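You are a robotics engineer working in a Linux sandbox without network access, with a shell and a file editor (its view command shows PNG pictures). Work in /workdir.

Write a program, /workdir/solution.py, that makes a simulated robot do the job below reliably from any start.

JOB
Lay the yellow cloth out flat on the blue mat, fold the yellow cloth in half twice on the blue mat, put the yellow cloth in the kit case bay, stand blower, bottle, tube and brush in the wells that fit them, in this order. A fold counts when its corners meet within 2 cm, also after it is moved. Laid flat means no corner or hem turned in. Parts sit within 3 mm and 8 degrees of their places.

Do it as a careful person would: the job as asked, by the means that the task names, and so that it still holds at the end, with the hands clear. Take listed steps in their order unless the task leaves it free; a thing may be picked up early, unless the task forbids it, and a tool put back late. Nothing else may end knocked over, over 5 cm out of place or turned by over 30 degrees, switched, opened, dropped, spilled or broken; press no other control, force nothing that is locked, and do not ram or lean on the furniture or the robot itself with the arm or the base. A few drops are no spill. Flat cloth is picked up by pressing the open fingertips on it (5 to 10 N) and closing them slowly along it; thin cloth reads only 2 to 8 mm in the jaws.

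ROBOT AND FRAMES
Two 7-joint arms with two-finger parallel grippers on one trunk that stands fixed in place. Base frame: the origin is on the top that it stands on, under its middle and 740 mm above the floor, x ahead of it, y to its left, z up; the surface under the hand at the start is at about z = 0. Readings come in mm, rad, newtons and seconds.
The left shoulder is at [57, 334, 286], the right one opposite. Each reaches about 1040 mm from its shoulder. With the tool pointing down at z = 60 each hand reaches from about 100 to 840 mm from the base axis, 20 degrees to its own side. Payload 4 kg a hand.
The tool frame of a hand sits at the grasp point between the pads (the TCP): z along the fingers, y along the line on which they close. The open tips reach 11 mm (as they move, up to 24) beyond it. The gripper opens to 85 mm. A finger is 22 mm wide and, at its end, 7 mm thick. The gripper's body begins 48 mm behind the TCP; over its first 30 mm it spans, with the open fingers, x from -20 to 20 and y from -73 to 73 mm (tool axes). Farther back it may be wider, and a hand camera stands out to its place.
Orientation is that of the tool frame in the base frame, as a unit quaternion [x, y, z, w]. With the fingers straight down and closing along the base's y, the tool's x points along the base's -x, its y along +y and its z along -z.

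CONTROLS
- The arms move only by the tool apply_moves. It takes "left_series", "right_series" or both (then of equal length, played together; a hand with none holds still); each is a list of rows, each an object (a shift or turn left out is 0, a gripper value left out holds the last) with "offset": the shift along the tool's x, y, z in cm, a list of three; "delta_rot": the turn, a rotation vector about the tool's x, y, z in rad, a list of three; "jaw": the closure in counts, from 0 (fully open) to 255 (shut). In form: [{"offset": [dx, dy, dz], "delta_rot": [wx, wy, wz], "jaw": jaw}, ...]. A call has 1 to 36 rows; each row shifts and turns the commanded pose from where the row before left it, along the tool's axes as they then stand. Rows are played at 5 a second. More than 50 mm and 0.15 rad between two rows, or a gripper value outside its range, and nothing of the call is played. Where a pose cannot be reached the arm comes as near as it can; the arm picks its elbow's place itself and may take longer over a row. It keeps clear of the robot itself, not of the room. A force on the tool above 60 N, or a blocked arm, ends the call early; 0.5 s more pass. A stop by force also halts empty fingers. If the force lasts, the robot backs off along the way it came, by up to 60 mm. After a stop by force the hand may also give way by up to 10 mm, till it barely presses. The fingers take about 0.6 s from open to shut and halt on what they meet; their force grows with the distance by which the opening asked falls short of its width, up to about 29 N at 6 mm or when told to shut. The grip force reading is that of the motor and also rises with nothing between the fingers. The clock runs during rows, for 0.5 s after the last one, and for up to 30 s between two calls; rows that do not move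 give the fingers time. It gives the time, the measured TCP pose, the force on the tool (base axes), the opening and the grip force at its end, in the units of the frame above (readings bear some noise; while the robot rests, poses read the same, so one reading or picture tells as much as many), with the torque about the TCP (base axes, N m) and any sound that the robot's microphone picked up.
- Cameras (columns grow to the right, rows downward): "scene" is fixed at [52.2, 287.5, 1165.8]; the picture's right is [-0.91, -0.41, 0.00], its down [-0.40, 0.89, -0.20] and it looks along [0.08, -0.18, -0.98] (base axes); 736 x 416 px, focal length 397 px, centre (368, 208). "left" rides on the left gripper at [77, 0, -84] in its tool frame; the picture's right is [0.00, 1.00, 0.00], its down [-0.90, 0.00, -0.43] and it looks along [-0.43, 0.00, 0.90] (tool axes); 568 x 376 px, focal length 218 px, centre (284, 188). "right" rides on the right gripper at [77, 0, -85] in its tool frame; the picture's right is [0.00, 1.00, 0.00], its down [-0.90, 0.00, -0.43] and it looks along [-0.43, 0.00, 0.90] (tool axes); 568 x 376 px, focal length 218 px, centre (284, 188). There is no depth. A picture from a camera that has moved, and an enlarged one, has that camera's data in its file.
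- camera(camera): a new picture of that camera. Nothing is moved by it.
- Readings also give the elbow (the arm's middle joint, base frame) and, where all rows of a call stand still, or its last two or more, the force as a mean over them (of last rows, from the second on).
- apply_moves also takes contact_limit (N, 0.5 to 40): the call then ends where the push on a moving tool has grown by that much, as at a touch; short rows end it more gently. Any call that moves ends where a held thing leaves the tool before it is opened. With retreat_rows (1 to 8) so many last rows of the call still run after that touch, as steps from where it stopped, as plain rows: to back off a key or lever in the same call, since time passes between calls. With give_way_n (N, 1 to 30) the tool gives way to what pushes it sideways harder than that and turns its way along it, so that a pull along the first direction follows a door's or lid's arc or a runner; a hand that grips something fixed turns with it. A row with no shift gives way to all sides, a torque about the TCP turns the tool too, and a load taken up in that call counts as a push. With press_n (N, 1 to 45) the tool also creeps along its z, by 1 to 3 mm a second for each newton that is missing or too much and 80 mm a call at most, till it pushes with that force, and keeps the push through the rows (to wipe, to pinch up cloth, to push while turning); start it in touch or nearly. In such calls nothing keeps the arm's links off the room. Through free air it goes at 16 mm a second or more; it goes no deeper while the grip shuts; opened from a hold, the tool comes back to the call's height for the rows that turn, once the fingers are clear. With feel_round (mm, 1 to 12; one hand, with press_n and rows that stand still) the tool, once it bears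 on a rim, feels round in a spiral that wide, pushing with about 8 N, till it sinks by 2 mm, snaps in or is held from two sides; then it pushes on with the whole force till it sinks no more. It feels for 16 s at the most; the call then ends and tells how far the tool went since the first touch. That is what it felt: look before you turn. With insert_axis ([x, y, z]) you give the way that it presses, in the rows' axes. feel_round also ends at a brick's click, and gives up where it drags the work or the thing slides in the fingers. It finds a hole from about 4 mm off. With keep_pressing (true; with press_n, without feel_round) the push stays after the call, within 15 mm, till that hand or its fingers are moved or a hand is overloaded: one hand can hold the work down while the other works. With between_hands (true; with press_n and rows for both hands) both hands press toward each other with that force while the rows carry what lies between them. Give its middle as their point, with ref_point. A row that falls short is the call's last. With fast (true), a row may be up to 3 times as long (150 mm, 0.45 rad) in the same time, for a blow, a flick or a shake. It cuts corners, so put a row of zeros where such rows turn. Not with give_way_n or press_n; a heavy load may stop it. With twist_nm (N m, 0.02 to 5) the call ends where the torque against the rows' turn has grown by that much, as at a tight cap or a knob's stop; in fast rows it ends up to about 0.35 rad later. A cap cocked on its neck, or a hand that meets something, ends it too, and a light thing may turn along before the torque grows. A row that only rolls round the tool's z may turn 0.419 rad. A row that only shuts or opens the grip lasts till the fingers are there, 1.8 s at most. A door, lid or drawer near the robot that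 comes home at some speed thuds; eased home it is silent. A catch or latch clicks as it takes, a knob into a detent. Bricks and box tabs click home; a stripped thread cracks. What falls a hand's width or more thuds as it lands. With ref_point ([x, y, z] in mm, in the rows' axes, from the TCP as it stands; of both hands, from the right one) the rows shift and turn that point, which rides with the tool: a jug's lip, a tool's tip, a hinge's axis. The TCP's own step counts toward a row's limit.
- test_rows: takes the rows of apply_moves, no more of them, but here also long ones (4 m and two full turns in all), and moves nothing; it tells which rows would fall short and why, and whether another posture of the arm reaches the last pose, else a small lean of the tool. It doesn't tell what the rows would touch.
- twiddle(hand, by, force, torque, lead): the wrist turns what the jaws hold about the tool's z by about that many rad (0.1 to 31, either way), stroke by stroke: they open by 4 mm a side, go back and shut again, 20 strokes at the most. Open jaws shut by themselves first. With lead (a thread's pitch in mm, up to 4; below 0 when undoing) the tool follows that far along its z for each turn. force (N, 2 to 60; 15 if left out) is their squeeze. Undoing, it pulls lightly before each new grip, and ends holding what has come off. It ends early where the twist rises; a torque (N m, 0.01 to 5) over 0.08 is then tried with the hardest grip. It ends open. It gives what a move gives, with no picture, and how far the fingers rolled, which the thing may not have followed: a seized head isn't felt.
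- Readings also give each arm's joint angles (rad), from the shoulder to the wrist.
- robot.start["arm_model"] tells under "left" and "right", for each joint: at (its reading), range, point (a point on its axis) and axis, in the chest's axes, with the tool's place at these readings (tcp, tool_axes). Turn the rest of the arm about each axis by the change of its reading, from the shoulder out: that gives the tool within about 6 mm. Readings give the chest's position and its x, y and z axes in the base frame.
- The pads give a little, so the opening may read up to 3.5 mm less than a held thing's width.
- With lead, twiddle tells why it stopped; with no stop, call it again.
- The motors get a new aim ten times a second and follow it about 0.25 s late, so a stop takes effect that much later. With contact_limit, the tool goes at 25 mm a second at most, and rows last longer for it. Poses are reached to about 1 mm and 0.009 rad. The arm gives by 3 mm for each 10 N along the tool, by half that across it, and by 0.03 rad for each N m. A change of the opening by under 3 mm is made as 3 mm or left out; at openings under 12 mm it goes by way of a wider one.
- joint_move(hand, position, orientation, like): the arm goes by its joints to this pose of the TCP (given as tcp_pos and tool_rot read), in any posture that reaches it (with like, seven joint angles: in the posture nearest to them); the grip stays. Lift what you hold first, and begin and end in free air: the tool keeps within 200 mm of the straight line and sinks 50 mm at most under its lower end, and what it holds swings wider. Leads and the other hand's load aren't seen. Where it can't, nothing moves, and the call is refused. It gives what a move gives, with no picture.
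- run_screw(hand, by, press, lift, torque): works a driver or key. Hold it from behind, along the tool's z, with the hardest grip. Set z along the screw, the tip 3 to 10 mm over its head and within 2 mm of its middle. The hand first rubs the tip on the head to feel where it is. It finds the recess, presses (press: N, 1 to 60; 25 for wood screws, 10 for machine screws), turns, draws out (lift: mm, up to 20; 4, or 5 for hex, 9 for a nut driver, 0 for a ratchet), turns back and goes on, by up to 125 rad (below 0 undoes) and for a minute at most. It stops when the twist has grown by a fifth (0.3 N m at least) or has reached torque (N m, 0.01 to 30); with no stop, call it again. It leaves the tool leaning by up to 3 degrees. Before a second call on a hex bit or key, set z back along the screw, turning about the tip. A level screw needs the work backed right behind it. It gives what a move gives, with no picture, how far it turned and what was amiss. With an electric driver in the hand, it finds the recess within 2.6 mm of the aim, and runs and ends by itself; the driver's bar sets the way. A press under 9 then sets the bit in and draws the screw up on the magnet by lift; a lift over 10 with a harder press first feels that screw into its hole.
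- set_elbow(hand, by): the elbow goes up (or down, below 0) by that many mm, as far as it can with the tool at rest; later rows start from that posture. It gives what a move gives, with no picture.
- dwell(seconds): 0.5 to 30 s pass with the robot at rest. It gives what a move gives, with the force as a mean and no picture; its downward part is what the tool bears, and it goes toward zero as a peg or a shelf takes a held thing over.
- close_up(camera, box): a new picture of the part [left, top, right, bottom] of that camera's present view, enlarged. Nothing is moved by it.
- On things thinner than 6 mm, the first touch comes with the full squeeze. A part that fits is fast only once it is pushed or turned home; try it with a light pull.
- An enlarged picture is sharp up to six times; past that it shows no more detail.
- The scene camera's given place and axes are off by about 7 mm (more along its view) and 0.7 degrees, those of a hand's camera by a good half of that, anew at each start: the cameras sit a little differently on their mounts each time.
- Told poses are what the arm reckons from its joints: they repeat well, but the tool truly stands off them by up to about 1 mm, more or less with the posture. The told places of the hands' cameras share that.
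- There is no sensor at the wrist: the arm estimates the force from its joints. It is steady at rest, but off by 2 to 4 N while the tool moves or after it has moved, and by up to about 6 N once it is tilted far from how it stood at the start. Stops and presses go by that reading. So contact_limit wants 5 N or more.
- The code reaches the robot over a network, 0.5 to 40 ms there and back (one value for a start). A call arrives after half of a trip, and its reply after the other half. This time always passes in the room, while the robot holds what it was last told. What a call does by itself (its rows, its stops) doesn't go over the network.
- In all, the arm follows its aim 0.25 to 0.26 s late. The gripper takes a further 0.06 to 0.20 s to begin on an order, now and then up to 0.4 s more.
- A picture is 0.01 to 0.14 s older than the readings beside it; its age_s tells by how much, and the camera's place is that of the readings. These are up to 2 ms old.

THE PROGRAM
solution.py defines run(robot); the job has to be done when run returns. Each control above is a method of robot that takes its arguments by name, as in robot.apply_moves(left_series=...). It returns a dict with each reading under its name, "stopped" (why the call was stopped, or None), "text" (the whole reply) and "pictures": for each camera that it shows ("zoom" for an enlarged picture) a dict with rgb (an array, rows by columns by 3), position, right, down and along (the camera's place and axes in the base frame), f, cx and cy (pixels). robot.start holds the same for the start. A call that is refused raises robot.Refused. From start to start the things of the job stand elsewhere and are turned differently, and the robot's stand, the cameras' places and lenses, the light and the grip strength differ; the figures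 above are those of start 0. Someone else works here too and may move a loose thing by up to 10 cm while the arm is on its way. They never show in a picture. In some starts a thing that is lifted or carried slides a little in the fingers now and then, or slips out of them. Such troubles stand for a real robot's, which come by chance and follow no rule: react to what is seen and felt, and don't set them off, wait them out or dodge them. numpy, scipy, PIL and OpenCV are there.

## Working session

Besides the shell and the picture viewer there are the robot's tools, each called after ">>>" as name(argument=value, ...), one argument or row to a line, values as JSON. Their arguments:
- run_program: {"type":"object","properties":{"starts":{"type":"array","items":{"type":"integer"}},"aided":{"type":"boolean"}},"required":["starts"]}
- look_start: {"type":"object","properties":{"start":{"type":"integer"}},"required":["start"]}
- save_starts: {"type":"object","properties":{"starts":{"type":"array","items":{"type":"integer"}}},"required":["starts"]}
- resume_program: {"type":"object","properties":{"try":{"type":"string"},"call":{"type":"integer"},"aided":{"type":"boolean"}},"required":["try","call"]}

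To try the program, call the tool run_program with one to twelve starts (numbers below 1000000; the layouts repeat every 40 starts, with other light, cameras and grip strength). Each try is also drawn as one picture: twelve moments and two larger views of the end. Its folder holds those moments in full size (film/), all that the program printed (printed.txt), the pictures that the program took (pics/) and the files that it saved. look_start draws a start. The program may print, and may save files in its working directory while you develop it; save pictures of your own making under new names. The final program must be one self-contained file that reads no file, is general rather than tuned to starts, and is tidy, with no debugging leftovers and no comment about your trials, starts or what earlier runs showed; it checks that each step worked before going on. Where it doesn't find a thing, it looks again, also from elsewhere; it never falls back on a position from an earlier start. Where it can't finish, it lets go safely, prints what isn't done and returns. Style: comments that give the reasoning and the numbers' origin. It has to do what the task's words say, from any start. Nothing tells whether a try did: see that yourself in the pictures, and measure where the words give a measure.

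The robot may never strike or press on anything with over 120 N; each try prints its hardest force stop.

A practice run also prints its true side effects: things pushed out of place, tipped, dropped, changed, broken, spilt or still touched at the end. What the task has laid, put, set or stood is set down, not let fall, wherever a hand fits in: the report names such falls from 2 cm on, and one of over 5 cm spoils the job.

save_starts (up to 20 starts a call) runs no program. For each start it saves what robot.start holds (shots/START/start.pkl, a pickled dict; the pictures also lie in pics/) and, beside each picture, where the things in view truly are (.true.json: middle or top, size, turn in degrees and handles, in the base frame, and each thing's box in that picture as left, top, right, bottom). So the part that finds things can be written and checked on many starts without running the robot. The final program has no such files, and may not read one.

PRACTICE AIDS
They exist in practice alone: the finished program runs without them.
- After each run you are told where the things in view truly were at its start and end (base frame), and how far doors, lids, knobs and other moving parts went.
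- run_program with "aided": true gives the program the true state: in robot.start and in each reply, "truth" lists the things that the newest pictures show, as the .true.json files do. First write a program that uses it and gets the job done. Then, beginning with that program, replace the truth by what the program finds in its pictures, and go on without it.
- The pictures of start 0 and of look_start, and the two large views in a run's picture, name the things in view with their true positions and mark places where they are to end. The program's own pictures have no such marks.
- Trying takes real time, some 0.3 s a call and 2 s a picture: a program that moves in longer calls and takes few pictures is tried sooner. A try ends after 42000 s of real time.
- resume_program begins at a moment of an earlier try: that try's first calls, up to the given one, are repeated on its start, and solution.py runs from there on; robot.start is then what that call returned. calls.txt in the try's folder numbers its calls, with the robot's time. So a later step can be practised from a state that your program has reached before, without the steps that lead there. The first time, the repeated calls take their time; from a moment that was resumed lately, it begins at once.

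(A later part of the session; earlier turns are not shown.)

>>> run_program(
  starts=[6807,9260,23752,67117,8206,37014,1146,66951,73188,56359,40360,55859],
  aided=false,
)

```text
start 6807: the program ran to its end; ended at 832 s after 521 calls; force stops 0; side effects: none; picture: runs/066_start6807/film.png
truly, at the start (base frame, mm): yellow cloth middle [151.0, 13.0, 16.0], its own corners [[188.0, -117.0, 23.0], [144.0, -30.0, 5.0], [210.0, 137.0, 2.0], [99.0, -32.0, 5.0]], 27% lying open; blue mat top [185.0, 10.0, 0.0], turned 90.0 degrees; kit case bay top [327.0, 310.0, 4.0], turned 90.0 degrees; air blower middle [186.0, -356.0, 58.0], turned 137.0 degrees; lens fluid bottle middle [274.0, -254.0, 40.0], turned -109.0 degrees; swab tube middle [152.0, -164.0, 40.0], turned 114.0 degrees; lens brush middle [120.0, -238.0, 37.0], turned 111.0 degrees; kit case middle [295.0, 310.0, 14.0], turned 90.0 degrees
truly, at the end (base frame, mm): yellow cloth middle [319.0, 305.0, 7.0], its own corners [[403.0, 238.0, 10.0], [394.0, 240.0, 14.0], [402.0, 246.0, 14.0], [402.0, 241.0, 10.0]], 26% lying open; blue mat top [185.0, 10.0, 0.0], turned 90.0 degrees; kit case bay top [328.0, 313.0, 4.0], turned 89.0 degrees; air blower middle [184.0, 236.0, 62.0], turned 135.0 degrees; lens fluid bottle middle [184.0, 302.0, 44.0], turned -124.0 degrees; swab tube middle [185.0, 355.0, 44.0], turned -179.0 degrees; lens brush middle [185.0, 401.0, 41.0], turned 122.0 degrees; kit case middle [296.0, 314.0, 14.0], turned 89.0 degrees; brown shipping box lid flap middle [265.0, 593.0, 2.0], turned to 0.0 degrees (shut 90.0, open 0.0)
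truly, parts that move: brown shipping box lid flap turns from 90 (shut) to 0 (open) degrees: 0 at the start, 0 to 0 on the way, 0 at the end; brown shipping box lid turns from 90 (shut) to 0 (open) degrees: 0 at the start, 0 to 0 on the way, 0 at the end; brown shipping box right lid wing turns from 90 (shut) to 0 (open) degrees: 0 at the start, 0 to 0 on the way, 0 at the end; brown shipping box left lid wing turns from 90 (shut) to 0 (open) degrees: 0 at the start, 0 to 0 on the way, 0 at the end; brown shipping box back wall turns from 90 (shut) to 0 (open) degrees: -0 at the start, -0 to -0 on the way, -0 at the end; brown shipping box left back ear turns from 90 (shut) to 0 (open) degrees: 0 at the start, 0 to 0 on the way, 0 at the end; brown shipping box right back ear turns from 90 (shut) to 0 (open) degrees: 0 at the start, 0 to 0 on the way, 0 at the end
Done: the cloth lies folded in the bay, and the four things stand in their wells.
real seconds 4441

start 9260: the program ran to its end; ended at 1216 s after 1478 calls; force stops 0; side effects: oc cloth on the floor; picture: runs/066_start9260/film.png
truly, at the start (base frame, mm): yellow cloth middle [283.0, 7.0, 20.0], its own corners [[276.0, -119.0, 11.0], [251.0, -23.0, 7.0], [356.0, 127.0, 3.0], [249.0, -24.0, 64.0]], 21% lying open; blue mat top [235.0, 60.0, 0.0], turned 90.0 degrees; kit case bay top [377.0, 360.0, 4.0], turned 90.0 degrees; air blower middle [337.0, -204.0, 58.0], turned 3.0 degrees; lens fluid bottle middle [212.0, -262.0, 40.0], turned -123.0 degrees; swab tube middle [339.0, -299.0, 40.0], turned -65.0 degrees; lens brush middle [266.0, -268.0, 37.0], turned 57.0 degrees; kit case middle [345.0, 360.0, 14.0], turned 90.0 degrees
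truly, at the end (base frame, mm): yellow cloth middle [551.0, -2.0, -730.0], its own corners [[502.0, 2.0, -739.0], [719.0, 54.0, -719.0], [503.0, 147.0, -722.0], [431.0, -27.0, -728.0]], 39% lying open; blue mat top [235.0, 60.0, 0.0], turned 90.0 degrees; kit case bay top [377.0, 360.0, 4.0], turned 90.0 degrees; air blower middle [416.0, -276.0, 58.0], turned 3.0 degrees; lens fluid bottle middle [212.0, -262.0, 40.0], turned -123.0 degrees; swab tube middle [339.0, -299.0, 40.0], turned -65.0 degrees; lens brush middle [266.0, -268.0, 37.0], turned 57.0 degrees; kit case middle [345.0, 360.0, 14.0], turned 90.0 degrees; brown shipping box lid flap middle [315.0, 643.0, 2.0], turned to 0.0 degrees (shut 90.0, open 0.0)
truly, parts that move: brown shipping box lid flap turns from 90 (shut) to 0 (open) degrees: 0 at the start, 0 to 0 on the way, 0 at the end; brown shipping box lid turns from 90 (shut) to 0 (open) degrees: 0 at the start, 0 to 0 on the way, 0 at the end; brown shipping box right lid wing turns from 90 (shut) to 0 (open) degrees: 0 at the start, 0 to 0 on the way, 0 at the end; brown shipping box left lid wing turns from 90 (shut) to 0 (open) degrees: 0 at the start, 0 to 0 on the way, 0 at the end
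Trying again: the yellow cloth wasn't found
Trying again: the yellow cloth wasn't found
Trying again: the yellow cloth wasn't found
Trying again: the yellow cloth wasn't found
Trying again: the yellow cloth wasn't found
Trying again: the yellow cloth wasn't found
Trying again: the yellow cloth wasn't found
Trying again: the yellow cloth wasn't found
Trying again: the yellow cloth wasn't found
Trying again: the yellow cloth wasn't found
Trying again: the yellow cloth wasn't found
Trying again: the yellow cloth wasn't found
Trying again: the yellow cloth wasn't found
Trying again: the yellow cloth wasn't found
Trying again: the yellow cloth wasn't found
Trying again: the yellow cloth wasn't found
Trying again: the yellow cloth wasn't found
Trying again: the yellow cloth wasn't found
Trying again: the yellow cloth wasn't found
Trying again: the yellow cloth wasn't found
Trying again: the yellow cloth wasn't found
Trying again: the yellow cloth wasn't found
Trying again: the yellow cloth wasn't found
Trying again: the yellow cloth wasn't found
Trying again: the yellow cloth wasn't found
Trying again: the yellow cloth wasn't found
Trying again: the yellow cloth wasn't found
Trying again: the yellow cloth wasn't found
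Trying again: the yellow cloth wasn't found
Trying again: the yellow cloth wasn't found
Trying again: the yellow cloth wasn't found
Trying again: the yellow cloth wasn't found
Trying again: the yellow cloth wasn't found
Trying again: the yellow cloth wasn't found
Trying again: the yellow cloth wasn't found
Trying again: the yellow cloth wasn't found
Trying again: the yellow cloth wasn't found
Trying again: the yellow cloth wasn't found
Trying again: the yellow cloth wasn't found
Trying again: the yellow cloth wasn't found
Trying again: the yellow cloth wasn't found
Trying again: the yellow cloth wasn't found
Trying again: the yellow cloth wasn't found
Trying again: the yellow cloth wasn't found
Trying again: the yellow cloth wasn't found
Trying again: the yellow cloth wasn't found
Trying again: the yellow cloth wasn't found
Trying again: the yellow cloth wasn't found
Trying again: the yellow cloth wasn't found
Trying again: the yellow cloth wasn't found
A step failed: the cloth didn't come to lie as it should
Not done: laying out, folding and stowing the cloth; finding the four things; standing the blower in its well; standing the bottle in its well; standing the tube in its well; standing the brush in its well; checking the case
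real seconds 5309

start 23752: the program ran to its end; ended at 625 s after 394 calls; force stops 0; side effects: none; picture: runs/066_start23752/film.png
truly, at the start (base frame, mm): yellow cloth middle [307.0, 71.0, 19.0], its own corners [[378.0, -34.0, 2.0], [304.0, 38.0, 5.0], [272.0, 201.0, 1.0], [305.0, 39.0, 46.0]], 20% lying open; blue mat top [235.0, 60.0, 0.0], turned 90.0 degrees; kit case bay top [377.0, 360.0, 4.0], turned 90.0 degrees; air blower middle [424.0, -214.0, 58.0], turned -136.0 degrees; lens fluid bottle middle [395.0, -327.0, 40.0], turned -116.0 degrees; swab tube middle [263.0, -278.0, 40.0], turned -174.0 degrees; lens brush middle [318.0, -81.0, 37.0], turned 101.0 degrees; kit case middle [345.0, 360.0, 14.0], turned 90.0 degrees
truly, at the end (base frame, mm): yellow cloth middle [370.0, 361.0, 7.0], its own corners [[444.0, 288.0, 7.0], [444.0, 286.0, 9.0], [444.0, 282.0, 5.0], [445.0, 289.0, 7.0]], 26% lying open; blue mat top [235.0, 60.0, 0.0], turned 90.0 degrees; kit case bay top [377.0, 360.0, 4.0], turned 90.0 degrees; air blower middle [233.0, 281.0, 62.0], turned -136.0 degrees; lens fluid bottle middle [234.0, 347.0, 44.0], turned -116.0 degrees; swab tube middle [233.0, 400.0, 44.0], turned 171.0 degrees; lens brush middle [233.0, 446.0, 41.0], turned 87.0 degrees; kit case middle [345.0, 360.0, 14.0], turned 90.0 degrees; brown shipping box lid flap middle [315.0, 643.0, 2.0], turned to 0.0 degrees (shut 90.0, open 0.0)
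truly, parts that move: brown shipping box lid flap turns from 90 (shut) to 0 (open) degrees: 0 at the start, 0 to 0 on the way, 0 at the end; brown shipping box lid turns from 90 (shut) to 0 (open) degrees: 0 at the start, 0 to 0 on the way, 0 at the end; brown shipping box right lid wing turns from 90 (shut) to 0 (open) degrees: 0 at the start, 0 to 0 on the way, 0 at the end; brown shipping box left lid wing turns from 90 (shut) to 0 (open) degrees: 0 at the start, 0 to 0 on the way, 0 at the end; brown shipping box back wall turns from 90 (shut) to 0 (open) degrees: -0 at the start, -0 to -0 on the way, -0 at the end; brown shipping box right back ear turns from 90 (shut) to 0 (open) degrees: 0 at the start, 0 to 0 on the way, 0 at the end
Done: the cloth lies folded in the bay, and the four things stand in their wells.
real seconds 3675

start 67117: the program ran to its end; ended at 967 s after 589 calls; force stops 0; side effects: none; picture: runs/066_start67117/film.png
truly, at the start (base frame, mm): yellow cloth middle [315.0, 62.0, 20.0], its own corners [[324.0, -83.0, 1.0], [297.0, 23.0, 1.0], [393.0, 161.0, 1.0], [271.0, 19.0, 27.0]], 24% lying open; blue mat top [235.0, 60.0, 0.0], turned 90.0 degrees; kit case bay top [377.0, 360.0, 4.0], turned 90.0 degrees; air blower middle [259.0, -131.0, 58.0], turned 95.0 degrees; lens fluid bottle middle [229.0, -244.0, 40.0], turned 153.0 degrees; swab tube middle [488.0, -266.0, 40.0], turned 130.0 degrees; lens brush middle [339.0, -90.0, 37.0], turned 121.0 degrees; kit case middle [345.0, 360.0, 14.0], turned 90.0 degrees
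truly, at the end (base frame, mm): yellow cloth middle [372.0, 358.0, 8.0], its own corners [[446.0, 283.0, 12.0], [441.0, 283.0, 12.0], [444.0, 285.0, 12.0], [440.0, 282.0, 9.0]], 25% lying open; blue mat top [235.0, 60.0, 0.0], turned 90.0 degrees; kit case bay top [377.0, 361.0, 4.0], turned 90.0 degrees; air blower middle [233.0, 281.0, 62.0], turned 50.0 degrees; lens fluid bottle middle [232.0, 347.0, 44.0], turned 0.0 degrees; swab tube middle [232.0, 401.0, 44.0], turned 156.0 degrees; lens brush middle [233.0, 447.0, 41.0], turned 116.0 degrees; kit case middle [345.0, 361.0, 14.0], turned 90.0 degrees; brown shipping box lid flap middle [315.0, 643.0, 2.0], turned to 0.0 degrees (shut 90.0, open 0.0)
truly, parts that move: brown shipping box lid flap turns from 90 (shut) to 0 (open) degrees: 0 at the start, 0 to 0 on the way, 0 at the end; brown shipping box lid turns from 90 (shut) to 0 (open) degrees: 0 at the start, 0 to 0 on the way, 0 at the end; brown shipping box right lid wing turns from 90 (shut) to 0 (open) degrees: 0 at the start, 0 to 0 on the way, 0 at the end; brown shipping box left lid wing turns from 90 (shut) to 0 (open) degrees: 0 at the start, 0 to 0 on the way, 0 at the end; brown shipping box left back ear turns from 90 (shut) to 0 (open) degrees: 0 at the start, 0 to 0 on the way, 0 at the end; brown shipping box back wall turns from 90 (shut) to 0 (open) degrees: -0 at the start, -0 to -0 on the way, -0 at the end; brown shipping box right back ear turns from 90 (shut) to 0 (open) degrees: 0 at the start, 0 to 0 on the way, 0 at the end
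Done: the cloth lies folded in the bay, and the four things stand in their wells.
real seconds 5425

start 8206: the program ran to its end; ended at 1239 s after 743 calls; force stops 0; side effects: none; picture: runs/066_start8206/film.png
truly, at the start (base frame, mm): yellow cloth middle [315.0, 42.0, 19.0], its own corners [[336.0, -80.0, 13.0], [301.0, 7.0, 1.0], [380.0, 123.0, 1.0], [253.0, 9.0, 11.0]], 22% lying open; blue mat top [235.0, 60.0, 0.0], turned 90.0 degrees; kit case bay top [377.0, 360.0, 4.0], turned 90.0 degrees; air blower middle [221.0, -201.0, 58.0], turned -140.0 degrees; lens fluid bottle middle [385.0, -224.0, 40.0], turned -7.0 degrees; swab tube middle [321.0, -176.0, 40.0], turned 85.0 degrees; lens brush middle [290.0, -248.0, 37.0], turned 128.0 degrees; kit case middle [345.0, 360.0, 14.0], turned 90.0 degrees
truly, at the end (base frame, mm): yellow cloth middle [379.0, 367.0, 7.0], its own corners [[445.0, 289.0, 11.0], [440.0, 285.0, 9.0], [443.0, 278.0, 5.0], [442.0, 283.0, 8.0]], 26% lying open; blue mat top [235.0, 60.0, 0.0], turned 90.0 degrees; kit case bay top [378.0, 361.0, 4.0], turned 90.0 degrees; air blower middle [234.0, 282.0, 62.0], turned -51.0 degrees; lens fluid bottle middle [234.0, 348.0, 44.0], turned -7.0 degrees; swab tube middle [235.0, 402.0, 44.0], turned 85.0 degrees; lens brush middle [235.0, 449.0, 41.0], turned 115.0 degrees; kit case middle [346.0, 362.0, 14.0], turned 90.0 degrees; brown shipping box lid flap middle [315.0, 643.0, 2.0], turned to 0.0 degrees (shut 90.0, open 0.0)
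truly, parts that move: brown shipping box lid flap turns from 90 (shut) to 0 (open) degrees: 0 at the start, 0 to 0 on the way, 0 at the end; brown shipping box lid turns from 90 (shut) to 0 (open) degrees: 0 at the start, 0 to 0 on the way, 0 at the end; brown shipping box right lid wing turns from 90 (shut) to 0 (open) degrees: 0 at the start, 0 to 0 on the way, 0 at the end; brown shipping box left lid wing turns from 90 (shut) to 0 (open) degrees: 0 at the start, 0 to 0 on the way, 0 at the end; brown shipping box left back ear turns from 90 (shut) to 0 (open) degrees: 0 at the start, 0 to 0 on the way, 0 at the end; brown shipping box back wall turns from 90 (shut) to 0 (open) degrees: -0 at the start, -0 to -0 on the way, -0 at the end; brown shipping box right back ear turns from 90 (shut) to 0 (open) degrees: 0 at the start, 0 to 0 on the way, 0 at the end
Trying again: the yellow cloth wasn't found
Done: the cloth lies folded in the bay, and the four things stand in their wells.
real seconds 7797

start 37014: the program ran to its end; ended at 743 s after 849 calls; force stops 0; side effects: none; picture: runs/066_start37014/film.png
truly, at the start (base frame, mm): yellow cloth middle [241.0, 30.0, 20.0], its own corners [[245.0, -88.0, 1.0], [227.0, 0.0, 11.0], [276.0, 157.0, 1.0], [225.0, 10.0, 47.0]], 19% lying open; blue mat top [235.0, 60.0, 0.0], turned 90.0 degrees; kit case bay top [377.0, 360.0, 4.0], turned 90.0 degrees; air blower middle [390.0, -135.0, 58.0], turned 34.0 degrees; lens fluid bottle middle [441.0, -220.0, 40.0], turned 33.0 degrees; swab tube middle [324.0, -277.0, 40.0], turned 137.0 degrees; lens brush middle [232.0, -165.0, 37.0], turned 56.0 degrees; kit case middle [345.0, 360.0, 14.0], turned 90.0 degrees
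truly, at the end (base frame, mm): yellow cloth middle [379.0, 351.0, 7.0], its own corners [[455.0, 278.0, 10.0], [458.0, 280.0, 10.0], [459.0, 284.0, 6.0], [458.0, 280.0, 5.0]], 26% lying open; blue mat top [235.0, 60.0, 0.0], turned 90.0 degrees; kit case bay top [383.0, 355.0, 4.0], turned 92.0 degrees; air blower middle [228.0, 292.0, 68.0], turned 35.0 degrees; lens fluid bottle middle [400.0, -277.0, 40.0], turned 33.0 degrees; swab tube middle [324.0, -277.0, 40.0], turned 137.0 degrees; lens brush middle [256.0, -276.0, 37.0], turned 56.0 degrees; kit case middle [351.0, 354.0, 14.0], turned 92.0 degrees
truly, parts that move: brown shipping box lid flap turns from 90 (shut) to 0 (open) degrees: 0 at the start, 0 to 0 on the way, 0 at the end; brown shipping box lid turns from 90 (shut) to 0 (open) degrees: 0 at the start, 0 to 0 on the way, 0 at the end; brown shipping box right lid wing turns from 90 (shut) to 0 (open) degrees: 0 at the start, 0 to 0 on the way, 0 at the end; brown shipping box left lid wing turns from 90 (shut) to 0 (open) degrees: 0 at the start, 0 to 0 on the way, 0 at the end; brown shipping box left back ear turns from 90 (shut) to 0 (open) degrees: 0 at the start, 0 to 0 on the way, 0 at the end; brown shipping box back wall turns from 90 (shut) to 0 (open) degrees: -0 at the start, -0 to -0 on the way, -0 at the end
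Trying again: the blower doesn't stand in its well
Trying again: no way was found to move the blower
Trying again: no way was found to move the blower
Trying again: no way was found to move the blower
Trying again: no way was found to move the blower
Trying again: no way was found to move the blower
A step failed: the blower couldn't be stood in its well
Trying again: no way was found to move the blower
Trying again: no way was found to move the blower
Trying again: no way was found to move the blower
Trying again: no way was found to move the blower
Trying again: no way was found to move the blower
Trying again: no way was found to move the blower
A step failed: the blower couldn't be stood in its well
Trying again: no way was found to move the blower
Trying again: no way was found to move the blower
Trying again: no way was found to move the blower
Trying again: no way was found to move the blower
Trying again: no way was found to move the blower
Trying again: no way was found to move the blower
A step failed: the blower couldn't be stood in its well
Not done: standing the blower in its well; standing the bottle in its well; standing the tube in its well; standing the brush in its well; checking the case
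real seconds 4116

start 1146: the program ran to its end; ended at 1049 s after 904 calls; force stops 0; side effects: none; picture: runs/066_start1146/film.png
truly, at the start (base frame, mm): yellow cloth middle [216.0, 67.0, 19.0], its own corners [[256.0, -53.0, 2.0], [205.0, 16.0, 10.0], [239.0, 218.0, 1.0], [156.0, 17.0, 1.0]], 26% lying open; blue mat top [235.0, 60.0, 0.0], turned 90.0 degrees; kit case bay top [377.0, 360.0, 4.0], turned 90.0 degrees; air blower middle [145.0, -74.0, 58.0], turned 93.0 degrees; lens fluid bottle middle [437.0, -289.0, 40.0], turned -2.0 degrees; swab tube middle [402.0, -96.0, 40.0], turned 62.0 degrees; lens brush middle [404.0, -241.0, 37.0], turned 123.0 degrees; kit case middle [345.0, 360.0, 14.0], turned 90.0 degrees
truly, at the end (base frame, mm): yellow cloth middle [375.0, 354.0, 7.0], its own corners [[453.0, 283.0, 5.0], [454.0, 287.0, 11.0], [455.0, 289.0, 10.0], [456.0, 290.0, 7.0]], 26% lying open; blue mat top [235.0, 60.0, 0.0], turned 90.0 degrees; kit case bay top [377.0, 360.0, 4.0], turned 90.0 degrees; air blower middle [234.0, 280.0, 62.0], turned 62.0 degrees; lens fluid bottle middle [292.0, 333.0, 20.0], turned -153.0 degrees; swab tube middle [368.0, -324.0, 40.0], turned 62.0 degrees; lens brush middle [404.0, -241.0, 37.0], turned 123.0 degrees; kit case middle [345.0, 360.0, 14.0], turned 90.0 degrees; brown shipping box lid flap middle [315.0, 643.0, 2.0], turned to 0.0 degrees (shut 90.0, open 0.0)
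truly, parts that move: brown shipping box lid flap turns from 90 (shut) to 0 (open) degrees: 0 at the start, 0 to 0 on the way, 0 at the end; brown shipping box lid turns from 90 (shut) to 0 (open) degrees: 0 at the start, 0 to 0 on the way, 0 at the end; brown shipping box right lid wing turns from 90 (shut) to 0 (open) degrees: 0 at the start, 0 to 0 on the way, 0 at the end; brown shipping box left lid wing turns from 90 (shut) to 0 (open) degrees: 0 at the start, 0 to 0 on the way, 0 at the end; brown shipping box left back ear turns from 90 (shut) to 0 (open) degrees: 0 at the start, 0 to 0 on the way, 0 at the end; brown shipping box back wall turns from 90 (shut) to 0 (open) degrees: -0 at the start, -0 to -0 on the way, -0 at the end
Trying again: a move ended early: stopped in row 18 (right hand): the held thing left the tool; the commanded pose is now the measured one
While letting go: the bottle isn't in the hand
Trying again: a move ended early: stopped in row 11 (right hand): the held thing left the tool; the commanded pose is now the measured one
While letting go: the bottle isn't in the hand
Trying again: the bottle doesn't stand where it was set down
Trying again: the bottle doesn't stand where it was set down
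Trying again: the bottle doesn't stand where it was set down
Trying again: the bottle doesn't stand where it was set down
A step failed: the bottle couldn't be stood in its well
Trying again: the bottle doesn't stand where it was set down
Trying again: the bottle doesn't stand where it was set down
Trying again: the bottle doesn't stand where it was set down
Trying again: a move ended early: stopped in row 13 (right hand): the held thing left the tool; the commanded pose is now the measured one
While letting go: the bottle isn't in the hand
Trying again: no way was found to move the bottle
A step failed: the bottle couldn't be stood in its well
Trying again: no way was found to move the bottle
Trying again: no way was found to move the bottle
Trying again: no way was found to move the bottle
Trying again: no way was found to move the bottle
Trying again: no way was found to move the bottle
Trying again: no way was found to move the bottle
A step failed: the bottle couldn't be stood in its well
Not done: standing the bottle in its well; standing the tube in its well; standing the brush in its well; checking the case
real seconds 4673

start 66951: the program ran to its end; ended at 596 s after 392 calls; force stops 0; side effects: none; picture: runs/066_start66951/film.png
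truly, at the start (base frame, mm): yellow cloth middle [286.0, 34.0, 19.0], its own corners [[294.0, -84.0, 1.0], [255.0, -11.0, 8.0], [296.0, 191.0, 1.0], [289.0, 3.0, 55.0]], 22% lying open; blue mat top [235.0, 60.0, 0.0], turned 90.0 degrees; kit case bay top [377.0, 360.0, 4.0], turned 90.0 degrees; air blower middle [449.0, -90.0, 58.0], turned -45.0 degrees; lens fluid bottle middle [406.0, -222.0, 40.0], turned 150.0 degrees; swab tube middle [365.0, -343.0, 40.0], turned -55.0 degrees; lens brush middle [257.0, -242.0, 37.0], turned 86.0 degrees; kit case middle [345.0, 360.0, 14.0], turned 90.0 degrees
truly, at the end (base frame, mm): yellow cloth middle [373.0, 358.0, 7.0], its own corners [[446.0, 281.0, 9.0], [446.0, 284.0, 8.0], [450.0, 287.0, 7.0], [450.0, 281.0, 5.0]], 26% lying open; blue mat top [235.0, 60.0, 0.0], turned 90.0 degrees; kit case bay top [377.0, 361.0, 4.0], turned 90.0 degrees; air blower middle [233.0, 280.0, 62.0], turned -45.0 degrees; lens fluid bottle middle [233.0, 348.0, 44.0], turned 180.0 degrees; swab tube middle [232.0, 401.0, 44.0], turned -50.0 degrees; lens brush middle [233.0, 448.0, 41.0], turned 72.0 degrees; kit case middle [345.0, 361.0, 14.0], turned 90.0 degrees; brown shipping box lid flap middle [315.0, 643.0, 2.0], turned to 0.0 degrees (shut 90.0, open 0.0)
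truly, parts that move: brown shipping box lid flap turns from 90 (shut) to 0 (open) degrees: 0 at the start, 0 to 0 on the way, 0 at the end; brown shipping box lid turns from 90 (shut) to 0 (open) degrees: 0 at the start, 0 to 0 on the way, 0 at the end; brown shipping box right lid wing turns from 90 (shut) to 0 (open) degrees: 0 at the start, 0 to 0 on the way, 0 at the end; brown shipping box left lid wing turns from 90 (shut) to 0 (open) degrees: 0 at the start, 0 to 0 on the way, 0 at the end; brown shipping box left back ear turns from 90 (shut) to 0 (open) degrees: 0 at the start, 0 to 0 on the way, 0 at the end; brown shipping box back wall turns from 90 (shut) to 0 (open) degrees: -0 at the start, -0 to -0 on the way, -0 at the end; brown shipping box right back ear turns from 90 (shut) to 0 (open) degrees: 0 at the start, 0 to 0 on the way, 0 at the end
Done: the cloth lies folded in the bay, and the four things stand in their wells.
real seconds 3471

start 73188: the program ran to its end; ended at 912 s after 661 calls; force stops 0; side effects: none; picture: runs/066_start73188/film.png
truly, at the start (base frame, mm): yellow cloth middle [207.0, 61.0, 21.0], its own corners [[274.0, -45.0, 7.0], [202.0, 24.0, 1.0], [214.0, 163.0, 18.0], [185.0, 30.0, 69.0]], 20% lying open; blue mat top [235.0, 60.0, 0.0], turned 90.0 degrees; kit case bay top [377.0, 360.0, 4.0], turned 90.0 degrees; air blower middle [76.0, -152.0, 58.0], turned -39.0 degrees; lens fluid bottle middle [398.0, -297.0, 40.0], turned -52.0 degrees; swab tube middle [214.0, -128.0, 40.0], turned -88.0 degrees; lens brush middle [386.0, -183.0, 37.0], turned 86.0 degrees; kit case middle [345.0, 360.0, 14.0], turned 90.0 degrees
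truly, at the end (base frame, mm): yellow cloth middle [367.0, 455.0, 9.0], its own corners [[446.0, 391.0, 8.0], [444.0, 390.0, 5.0], [441.0, 384.0, 5.0], [447.0, 390.0, 8.0]], 25% lying open; blue mat top [235.0, 60.0, 0.0], turned 90.0 degrees; kit case bay top [362.0, 461.0, 4.0], turned 92.0 degrees; air blower middle [220.0, 378.0, 62.0], turned 67.0 degrees; lens fluid bottle middle [304.0, -132.0, 40.0], turned -54.0 degrees; swab tube middle [257.0, -277.0, 40.0], turned -88.0 degrees; lens brush middle [319.0, -277.0, 37.0], turned 86.0 degrees
truly, parts that move: brown shipping box lid flap turns from 90 (shut) to 0 (open) degrees: 0 at the start, 0 to 0 on the way, 0 at the end; brown shipping box lid turns from 90 (shut) to 0 (open) degrees: 0 at the start, 0 to 0 on the way, 0 at the end; brown shipping box right lid wing turns from 90 (shut) to 0 (open) degrees: 0 at the start, 0 to 0 on the way, 0 at the end; brown shipping box left lid wing turns from 90 (shut) to 0 (open) degrees: 0 at the start, 0 to 0 on the way, 0 at the end; brown shipping box left back ear turns from 90 (shut) to 0 (open) degrees: 0 at the start, 0 to 0 on the way, 0 at the end; brown shipping box back wall turns from 90 (shut) to 0 (open) degrees: -0 at the start, -0 to -0 on the way, -0 at the end; brown shipping box right back ear turns from 90 (shut) to 0 (open) degrees: 0 at the start, 0 to 0 on the way, 0 at the end
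Trying again: the blower isn't in the hand
Trying again: the bottle's well is out of reach
While letting go: the bottle doesn't stand where it was set down
A step failed: the bottle couldn't be stood in its well
A step failed: the bottle couldn't be stood in its well
A step failed: the bottle couldn't be stood in its well
Not done: standing the bottle in its well; standing the tube in its well; standing the brush in its well; checking the case
real seconds 4597

start 56359: the program ran to its end; ended at 599 s after 388 calls; force stops 0; side effects: none; picture: runs/066_start56359/film.png
truly, at the start (base frame, mm): yellow cloth middle [256.0, 34.0, 18.0], its own corners [[243.0, -105.0, 11.0], [225.0, -6.0, 11.0], [318.0, 188.0, 4.0], [203.0, -11.0, 16.0]], 22% lying open; blue mat top [235.0, 60.0, 0.0], turned 90.0 degrees; kit case bay top [377.0, 360.0, 4.0], turned 90.0 degrees; air blower middle [469.0, -258.0, 58.0], turned 57.0 degrees; lens fluid bottle middle [224.0, -102.0, 40.0], turned 37.0 degrees; swab tube middle [302.0, -334.0, 40.0], turned 90.0 degrees; lens brush middle [170.0, -242.0, 37.0], turned 120.0 degrees; kit case middle [345.0, 360.0, 14.0], turned 90.0 degrees
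truly, at the end (base frame, mm): yellow cloth middle [363.0, 353.0, 7.0], its own corners [[445.0, 291.0, 7.0], [442.0, 283.0, 5.0], [442.0, 283.0, 12.0], [444.0, 285.0, 11.0]], 26% lying open; blue mat top [235.0, 60.0, 0.0], turned 90.0 degrees; kit case bay top [377.0, 360.0, 4.0], turned 90.0 degrees; air blower middle [233.0, 279.0, 62.0], turned 57.0 degrees; lens fluid bottle middle [232.0, 347.0, 44.0], turned 67.0 degrees; swab tube middle [233.0, 399.0, 44.0], turned 91.0 degrees; lens brush middle [232.0, 447.0, 41.0], turned 136.0 degrees; kit case middle [345.0, 360.0, 14.0], turned 90.0 degrees; brown shipping box lid flap middle [315.0, 643.0, 2.0], turned to 0.0 degrees (shut 90.0, open 0.0)
truly, parts that move: brown shipping box lid flap turns from 90 (shut) to 0 (open) degrees: 0 at the start, 0 to 0 on the way, 0 at the end; brown shipping box lid turns from 90 (shut) to 0 (open) degrees: 0 at the start, 0 to 0 on the way, 0 at the end; brown shipping box right lid wing turns from 90 (shut) to 0 (open) degrees: 0 at the start, 0 to 0 on the way, 0 at the end; brown shipping box left lid wing turns from 90 (shut) to 0 (open) degrees: 0 at the start, 0 to 0 on the way, 0 at the end
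Trying again: a move ended early: left hand out of reach, approached as far as the arm can: row 27 (row 27: the arm would meet the other arm; short by 3.0 mm and 0.017 rad)
Done: the cloth lies folded in the bay, and the four things stand in their wells.
real seconds 3384

start 40360: the program ran to its end; ended at 1385 s after 1571 calls; force stops 0; side effects: oc cloth on the floor; picture: runs/066_start40360/film.png
truly, at the start (base frame, mm): yellow cloth middle [319.0, 46.0, 21.0], its own corners [[385.0, -46.0, 1.0], [312.0, 17.0, 10.0], [333.0, 154.0, 1.0], [312.0, -10.0, 38.0]], 19% lying open; blue mat top [235.0, 60.0, 0.0], turned 90.0 degrees; kit case bay top [377.0, 360.0, 4.0], turned 90.0 degrees; air blower middle [400.0, -134.0, 58.0], turned 28.0 degrees; lens fluid bottle middle [97.0, -131.0, 40.0], turned -44.0 degrees; swab tube middle [237.0, -161.0, 40.0], turned 1.0 degrees; lens brush middle [224.0, -102.0, 37.0], turned 115.0 degrees; kit case middle [345.0, 360.0, 14.0], turned 90.0 degrees
truly, at the end (base frame, mm): yellow cloth middle [575.0, 29.0, -730.0], its own corners [[484.0, 131.0, -739.0], [614.0, 147.0, -724.0], [723.0, -31.0, -739.0], [478.0, 29.0, -710.0]], 36% lying open; blue mat top [235.0, 60.0, 0.0], turned 90.0 degrees; kit case bay top [377.0, 360.0, 4.0], turned 90.0 degrees; air blower middle [400.0, -277.0, 58.0], turned 27.0 degrees; lens fluid bottle middle [482.0, -261.0, 40.0], turned -74.0 degrees; swab tube middle [305.0, -278.0, 40.0], turned 1.0 degrees; lens brush middle [337.0, -326.0, 37.0], turned 115.0 degrees; kit case middle [345.0, 360.0, 14.0], turned 90.0 degrees; brown shipping box lid flap middle [315.0, 643.0, 2.0], turned to 0.0 degrees (shut 90.0, open 0.0)
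truly, parts that move: brown shipping box lid flap turns from 90 (shut) to 0 (open) degrees: 0 at the start, 0 to 0 on the way, 0 at the end; brown shipping box lid turns from 90 (shut) to 0 (open) degrees: 0 at the start, 0 to 0 on the way, 0 at the end; brown shipping box right lid wing turns from 90 (shut) to 0 (open) degrees: 0 at the start, 0 to 0 on the way, 0 at the end; brown shipping box left lid wing turns from 90 (shut) to 0 (open) degrees: 0 at the start, 0 to 0 on the way, 0 at the end
Trying again: the yellow cloth wasn't found
Trying again: the yellow cloth wasn't found
Trying again: the yellow cloth wasn't found
Trying again: the yellow cloth wasn't found
Trying again: the yellow cloth wasn't found
Trying again: the yellow cloth wasn't found
Trying again: the yellow cloth wasn't found
Trying again: the yellow cloth wasn't found
Trying again: the yellow cloth wasn't found
Trying again: the yellow cloth wasn't found
Trying again: the yellow cloth wasn't found
Trying again: the yellow cloth wasn't found
Trying again: the yellow cloth wasn't found
Trying again: the yellow cloth wasn't found
Trying again: the yellow cloth wasn't found
Trying again: the yellow cloth wasn't found
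Trying again: the yellow cloth wasn't found
Trying again: the yellow cloth wasn't found
Trying again: the yellow cloth wasn't found
Trying again: the yellow cloth wasn't found
Trying again: the yellow cloth wasn't found
Trying again: the yellow cloth wasn't found
Trying again: the yellow cloth wasn't found
Trying again: the yellow cloth wasn't found
Trying again: the yellow cloth wasn't found
Trying again: the yellow cloth wasn't found
Trying again: the yellow cloth wasn't found
Trying again: the yellow cloth wasn't found
Trying again: the yellow cloth wasn't found
Trying again: the yellow cloth wasn't found
Trying again: the yellow cloth wasn't found
Trying again: the yellow cloth wasn't found
Trying again: the yellow cloth wasn't found
Trying again: the yellow cloth wasn't found
Trying again: the yellow cloth wasn't found
Trying again: the yellow cloth wasn't found
Trying again: the yellow cloth wasn't found
Trying again: the yellow cloth wasn't found
Trying again: the yellow cloth wasn't found
Trying again: the yellow cloth wasn't found
Trying again: the yellow cloth wasn't found
Trying again: the yellow cloth wasn't found
Trying again: the yellow cloth wasn't found
Trying again: the yellow cloth wasn't found
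Trying again: the yellow cloth wasn't found
Trying again: the yellow cloth wasn't found
Trying again: the yellow cloth wasn't found
Trying again: the yellow cloth wasn't found
Trying again: the yellow cloth wasn't found
Trying again: the yellow cloth wasn't found
A step failed: the cloth didn't come to lie as it should
Not done: laying out, folding and stowing the cloth; finding the four things; standing the blower in its well; standing the bottle in its well; standing the tube in its well; standing the brush in its well; checking the case
real seconds 5740

start 55859: the program ran to its end; ended at 2109 s after 1274 calls; force stops 0; side effects: oc cloth is still touched; picture: runs/066_start55859/film.png
truly, at the start (base frame, mm): yellow cloth middle [232.0, 46.0, 17.0], its own corners [[283.0, -97.0, 1.0], [231.0, 5.0, 1.0], [234.0, 138.0, 1.0], [238.0, 13.0, 49.0]], 24% lying open; blue mat top [235.0, 60.0, 0.0], turned 90.0 degrees; kit case bay top [377.0, 360.0, 4.0], turned 90.0 degrees; air blower middle [385.0, -205.0, 58.0], turned -162.0 degrees; lens fluid bottle middle [161.0, -302.0, 40.0], turned -24.0 degrees; swab tube middle [178.0, -149.0, 40.0], turned -163.0 degrees; lens brush middle [298.0, -253.0, 37.0], turned 70.0 degrees; kit case middle [345.0, 360.0, 14.0], turned 90.0 degrees
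truly, at the end (base frame, mm): yellow cloth middle [355.0, 40.0, 369.0], its own corners [[317.0, -39.0, 293.0], [366.0, 8.0, 458.0], [417.0, 24.0, 201.0], [390.0, 27.0, 462.0]], 10% lying open; blue mat top [235.0, 60.0, 0.0], turned 90.0 degrees; kit case bay top [377.0, 360.0, 4.0], turned 90.0 degrees; air blower middle [385.0, -278.0, 58.0], turned -162.0 degrees; lens fluid bottle middle [161.0, -302.0, 40.0], turned -24.0 degrees; swab tube middle [466.0, -261.0, 40.0], turned -164.0 degrees; lens brush middle [298.0, -253.0, 37.0], turned 70.0 degrees
truly, parts that move: brown shipping box lid flap turns from 90 (shut) to 0 (open) degrees: 0 at the start, 0 to 0 on the way, -0 at the end; brown shipping box lid turns from 90 (shut) to 0 (open) degrees: 0 at the start, 0 to 0 on the way, 0 at the end; brown shipping box right lid wing turns from 90 (shut) to 0 (open) degrees: 0 at the start, 0 to 0 on the way, 0 at the end; brown shipping box left lid wing turns from 90 (shut) to 0 (open) degrees: 0 at the start, 0 to 0 on the way, 0 at the end; brown shipping box left back ear turns from 90 (shut) to 0 (open) degrees: -0 at the start, -0 to -0 on the way, -0 at the end; brown shipping box back wall turns from 90 (shut) to 0 (open) degrees: -0 at the start, -0 to -0 on the way, -0 at the end
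Trying again: a move ended early: stopped in row 19 (right hand): the held thing left the tool; the commanded pose is now the measured one
CUT OFF by the test's wall clock
real seconds 13751
```

```bash
cd /workdir; ./final; cmp solution.py dev/final_v066.py && echo "clean v066 restored"; tail -4 solution.py
```

```text
2478 lines
clean v066 restored
        if not persist(step, recover):
            print("Not done:", "; ".join(title for title, *_ in steps[index:]))
            return
    print("Done: the cloth lies folded in the bay, and the four things stand in their wells.")
```

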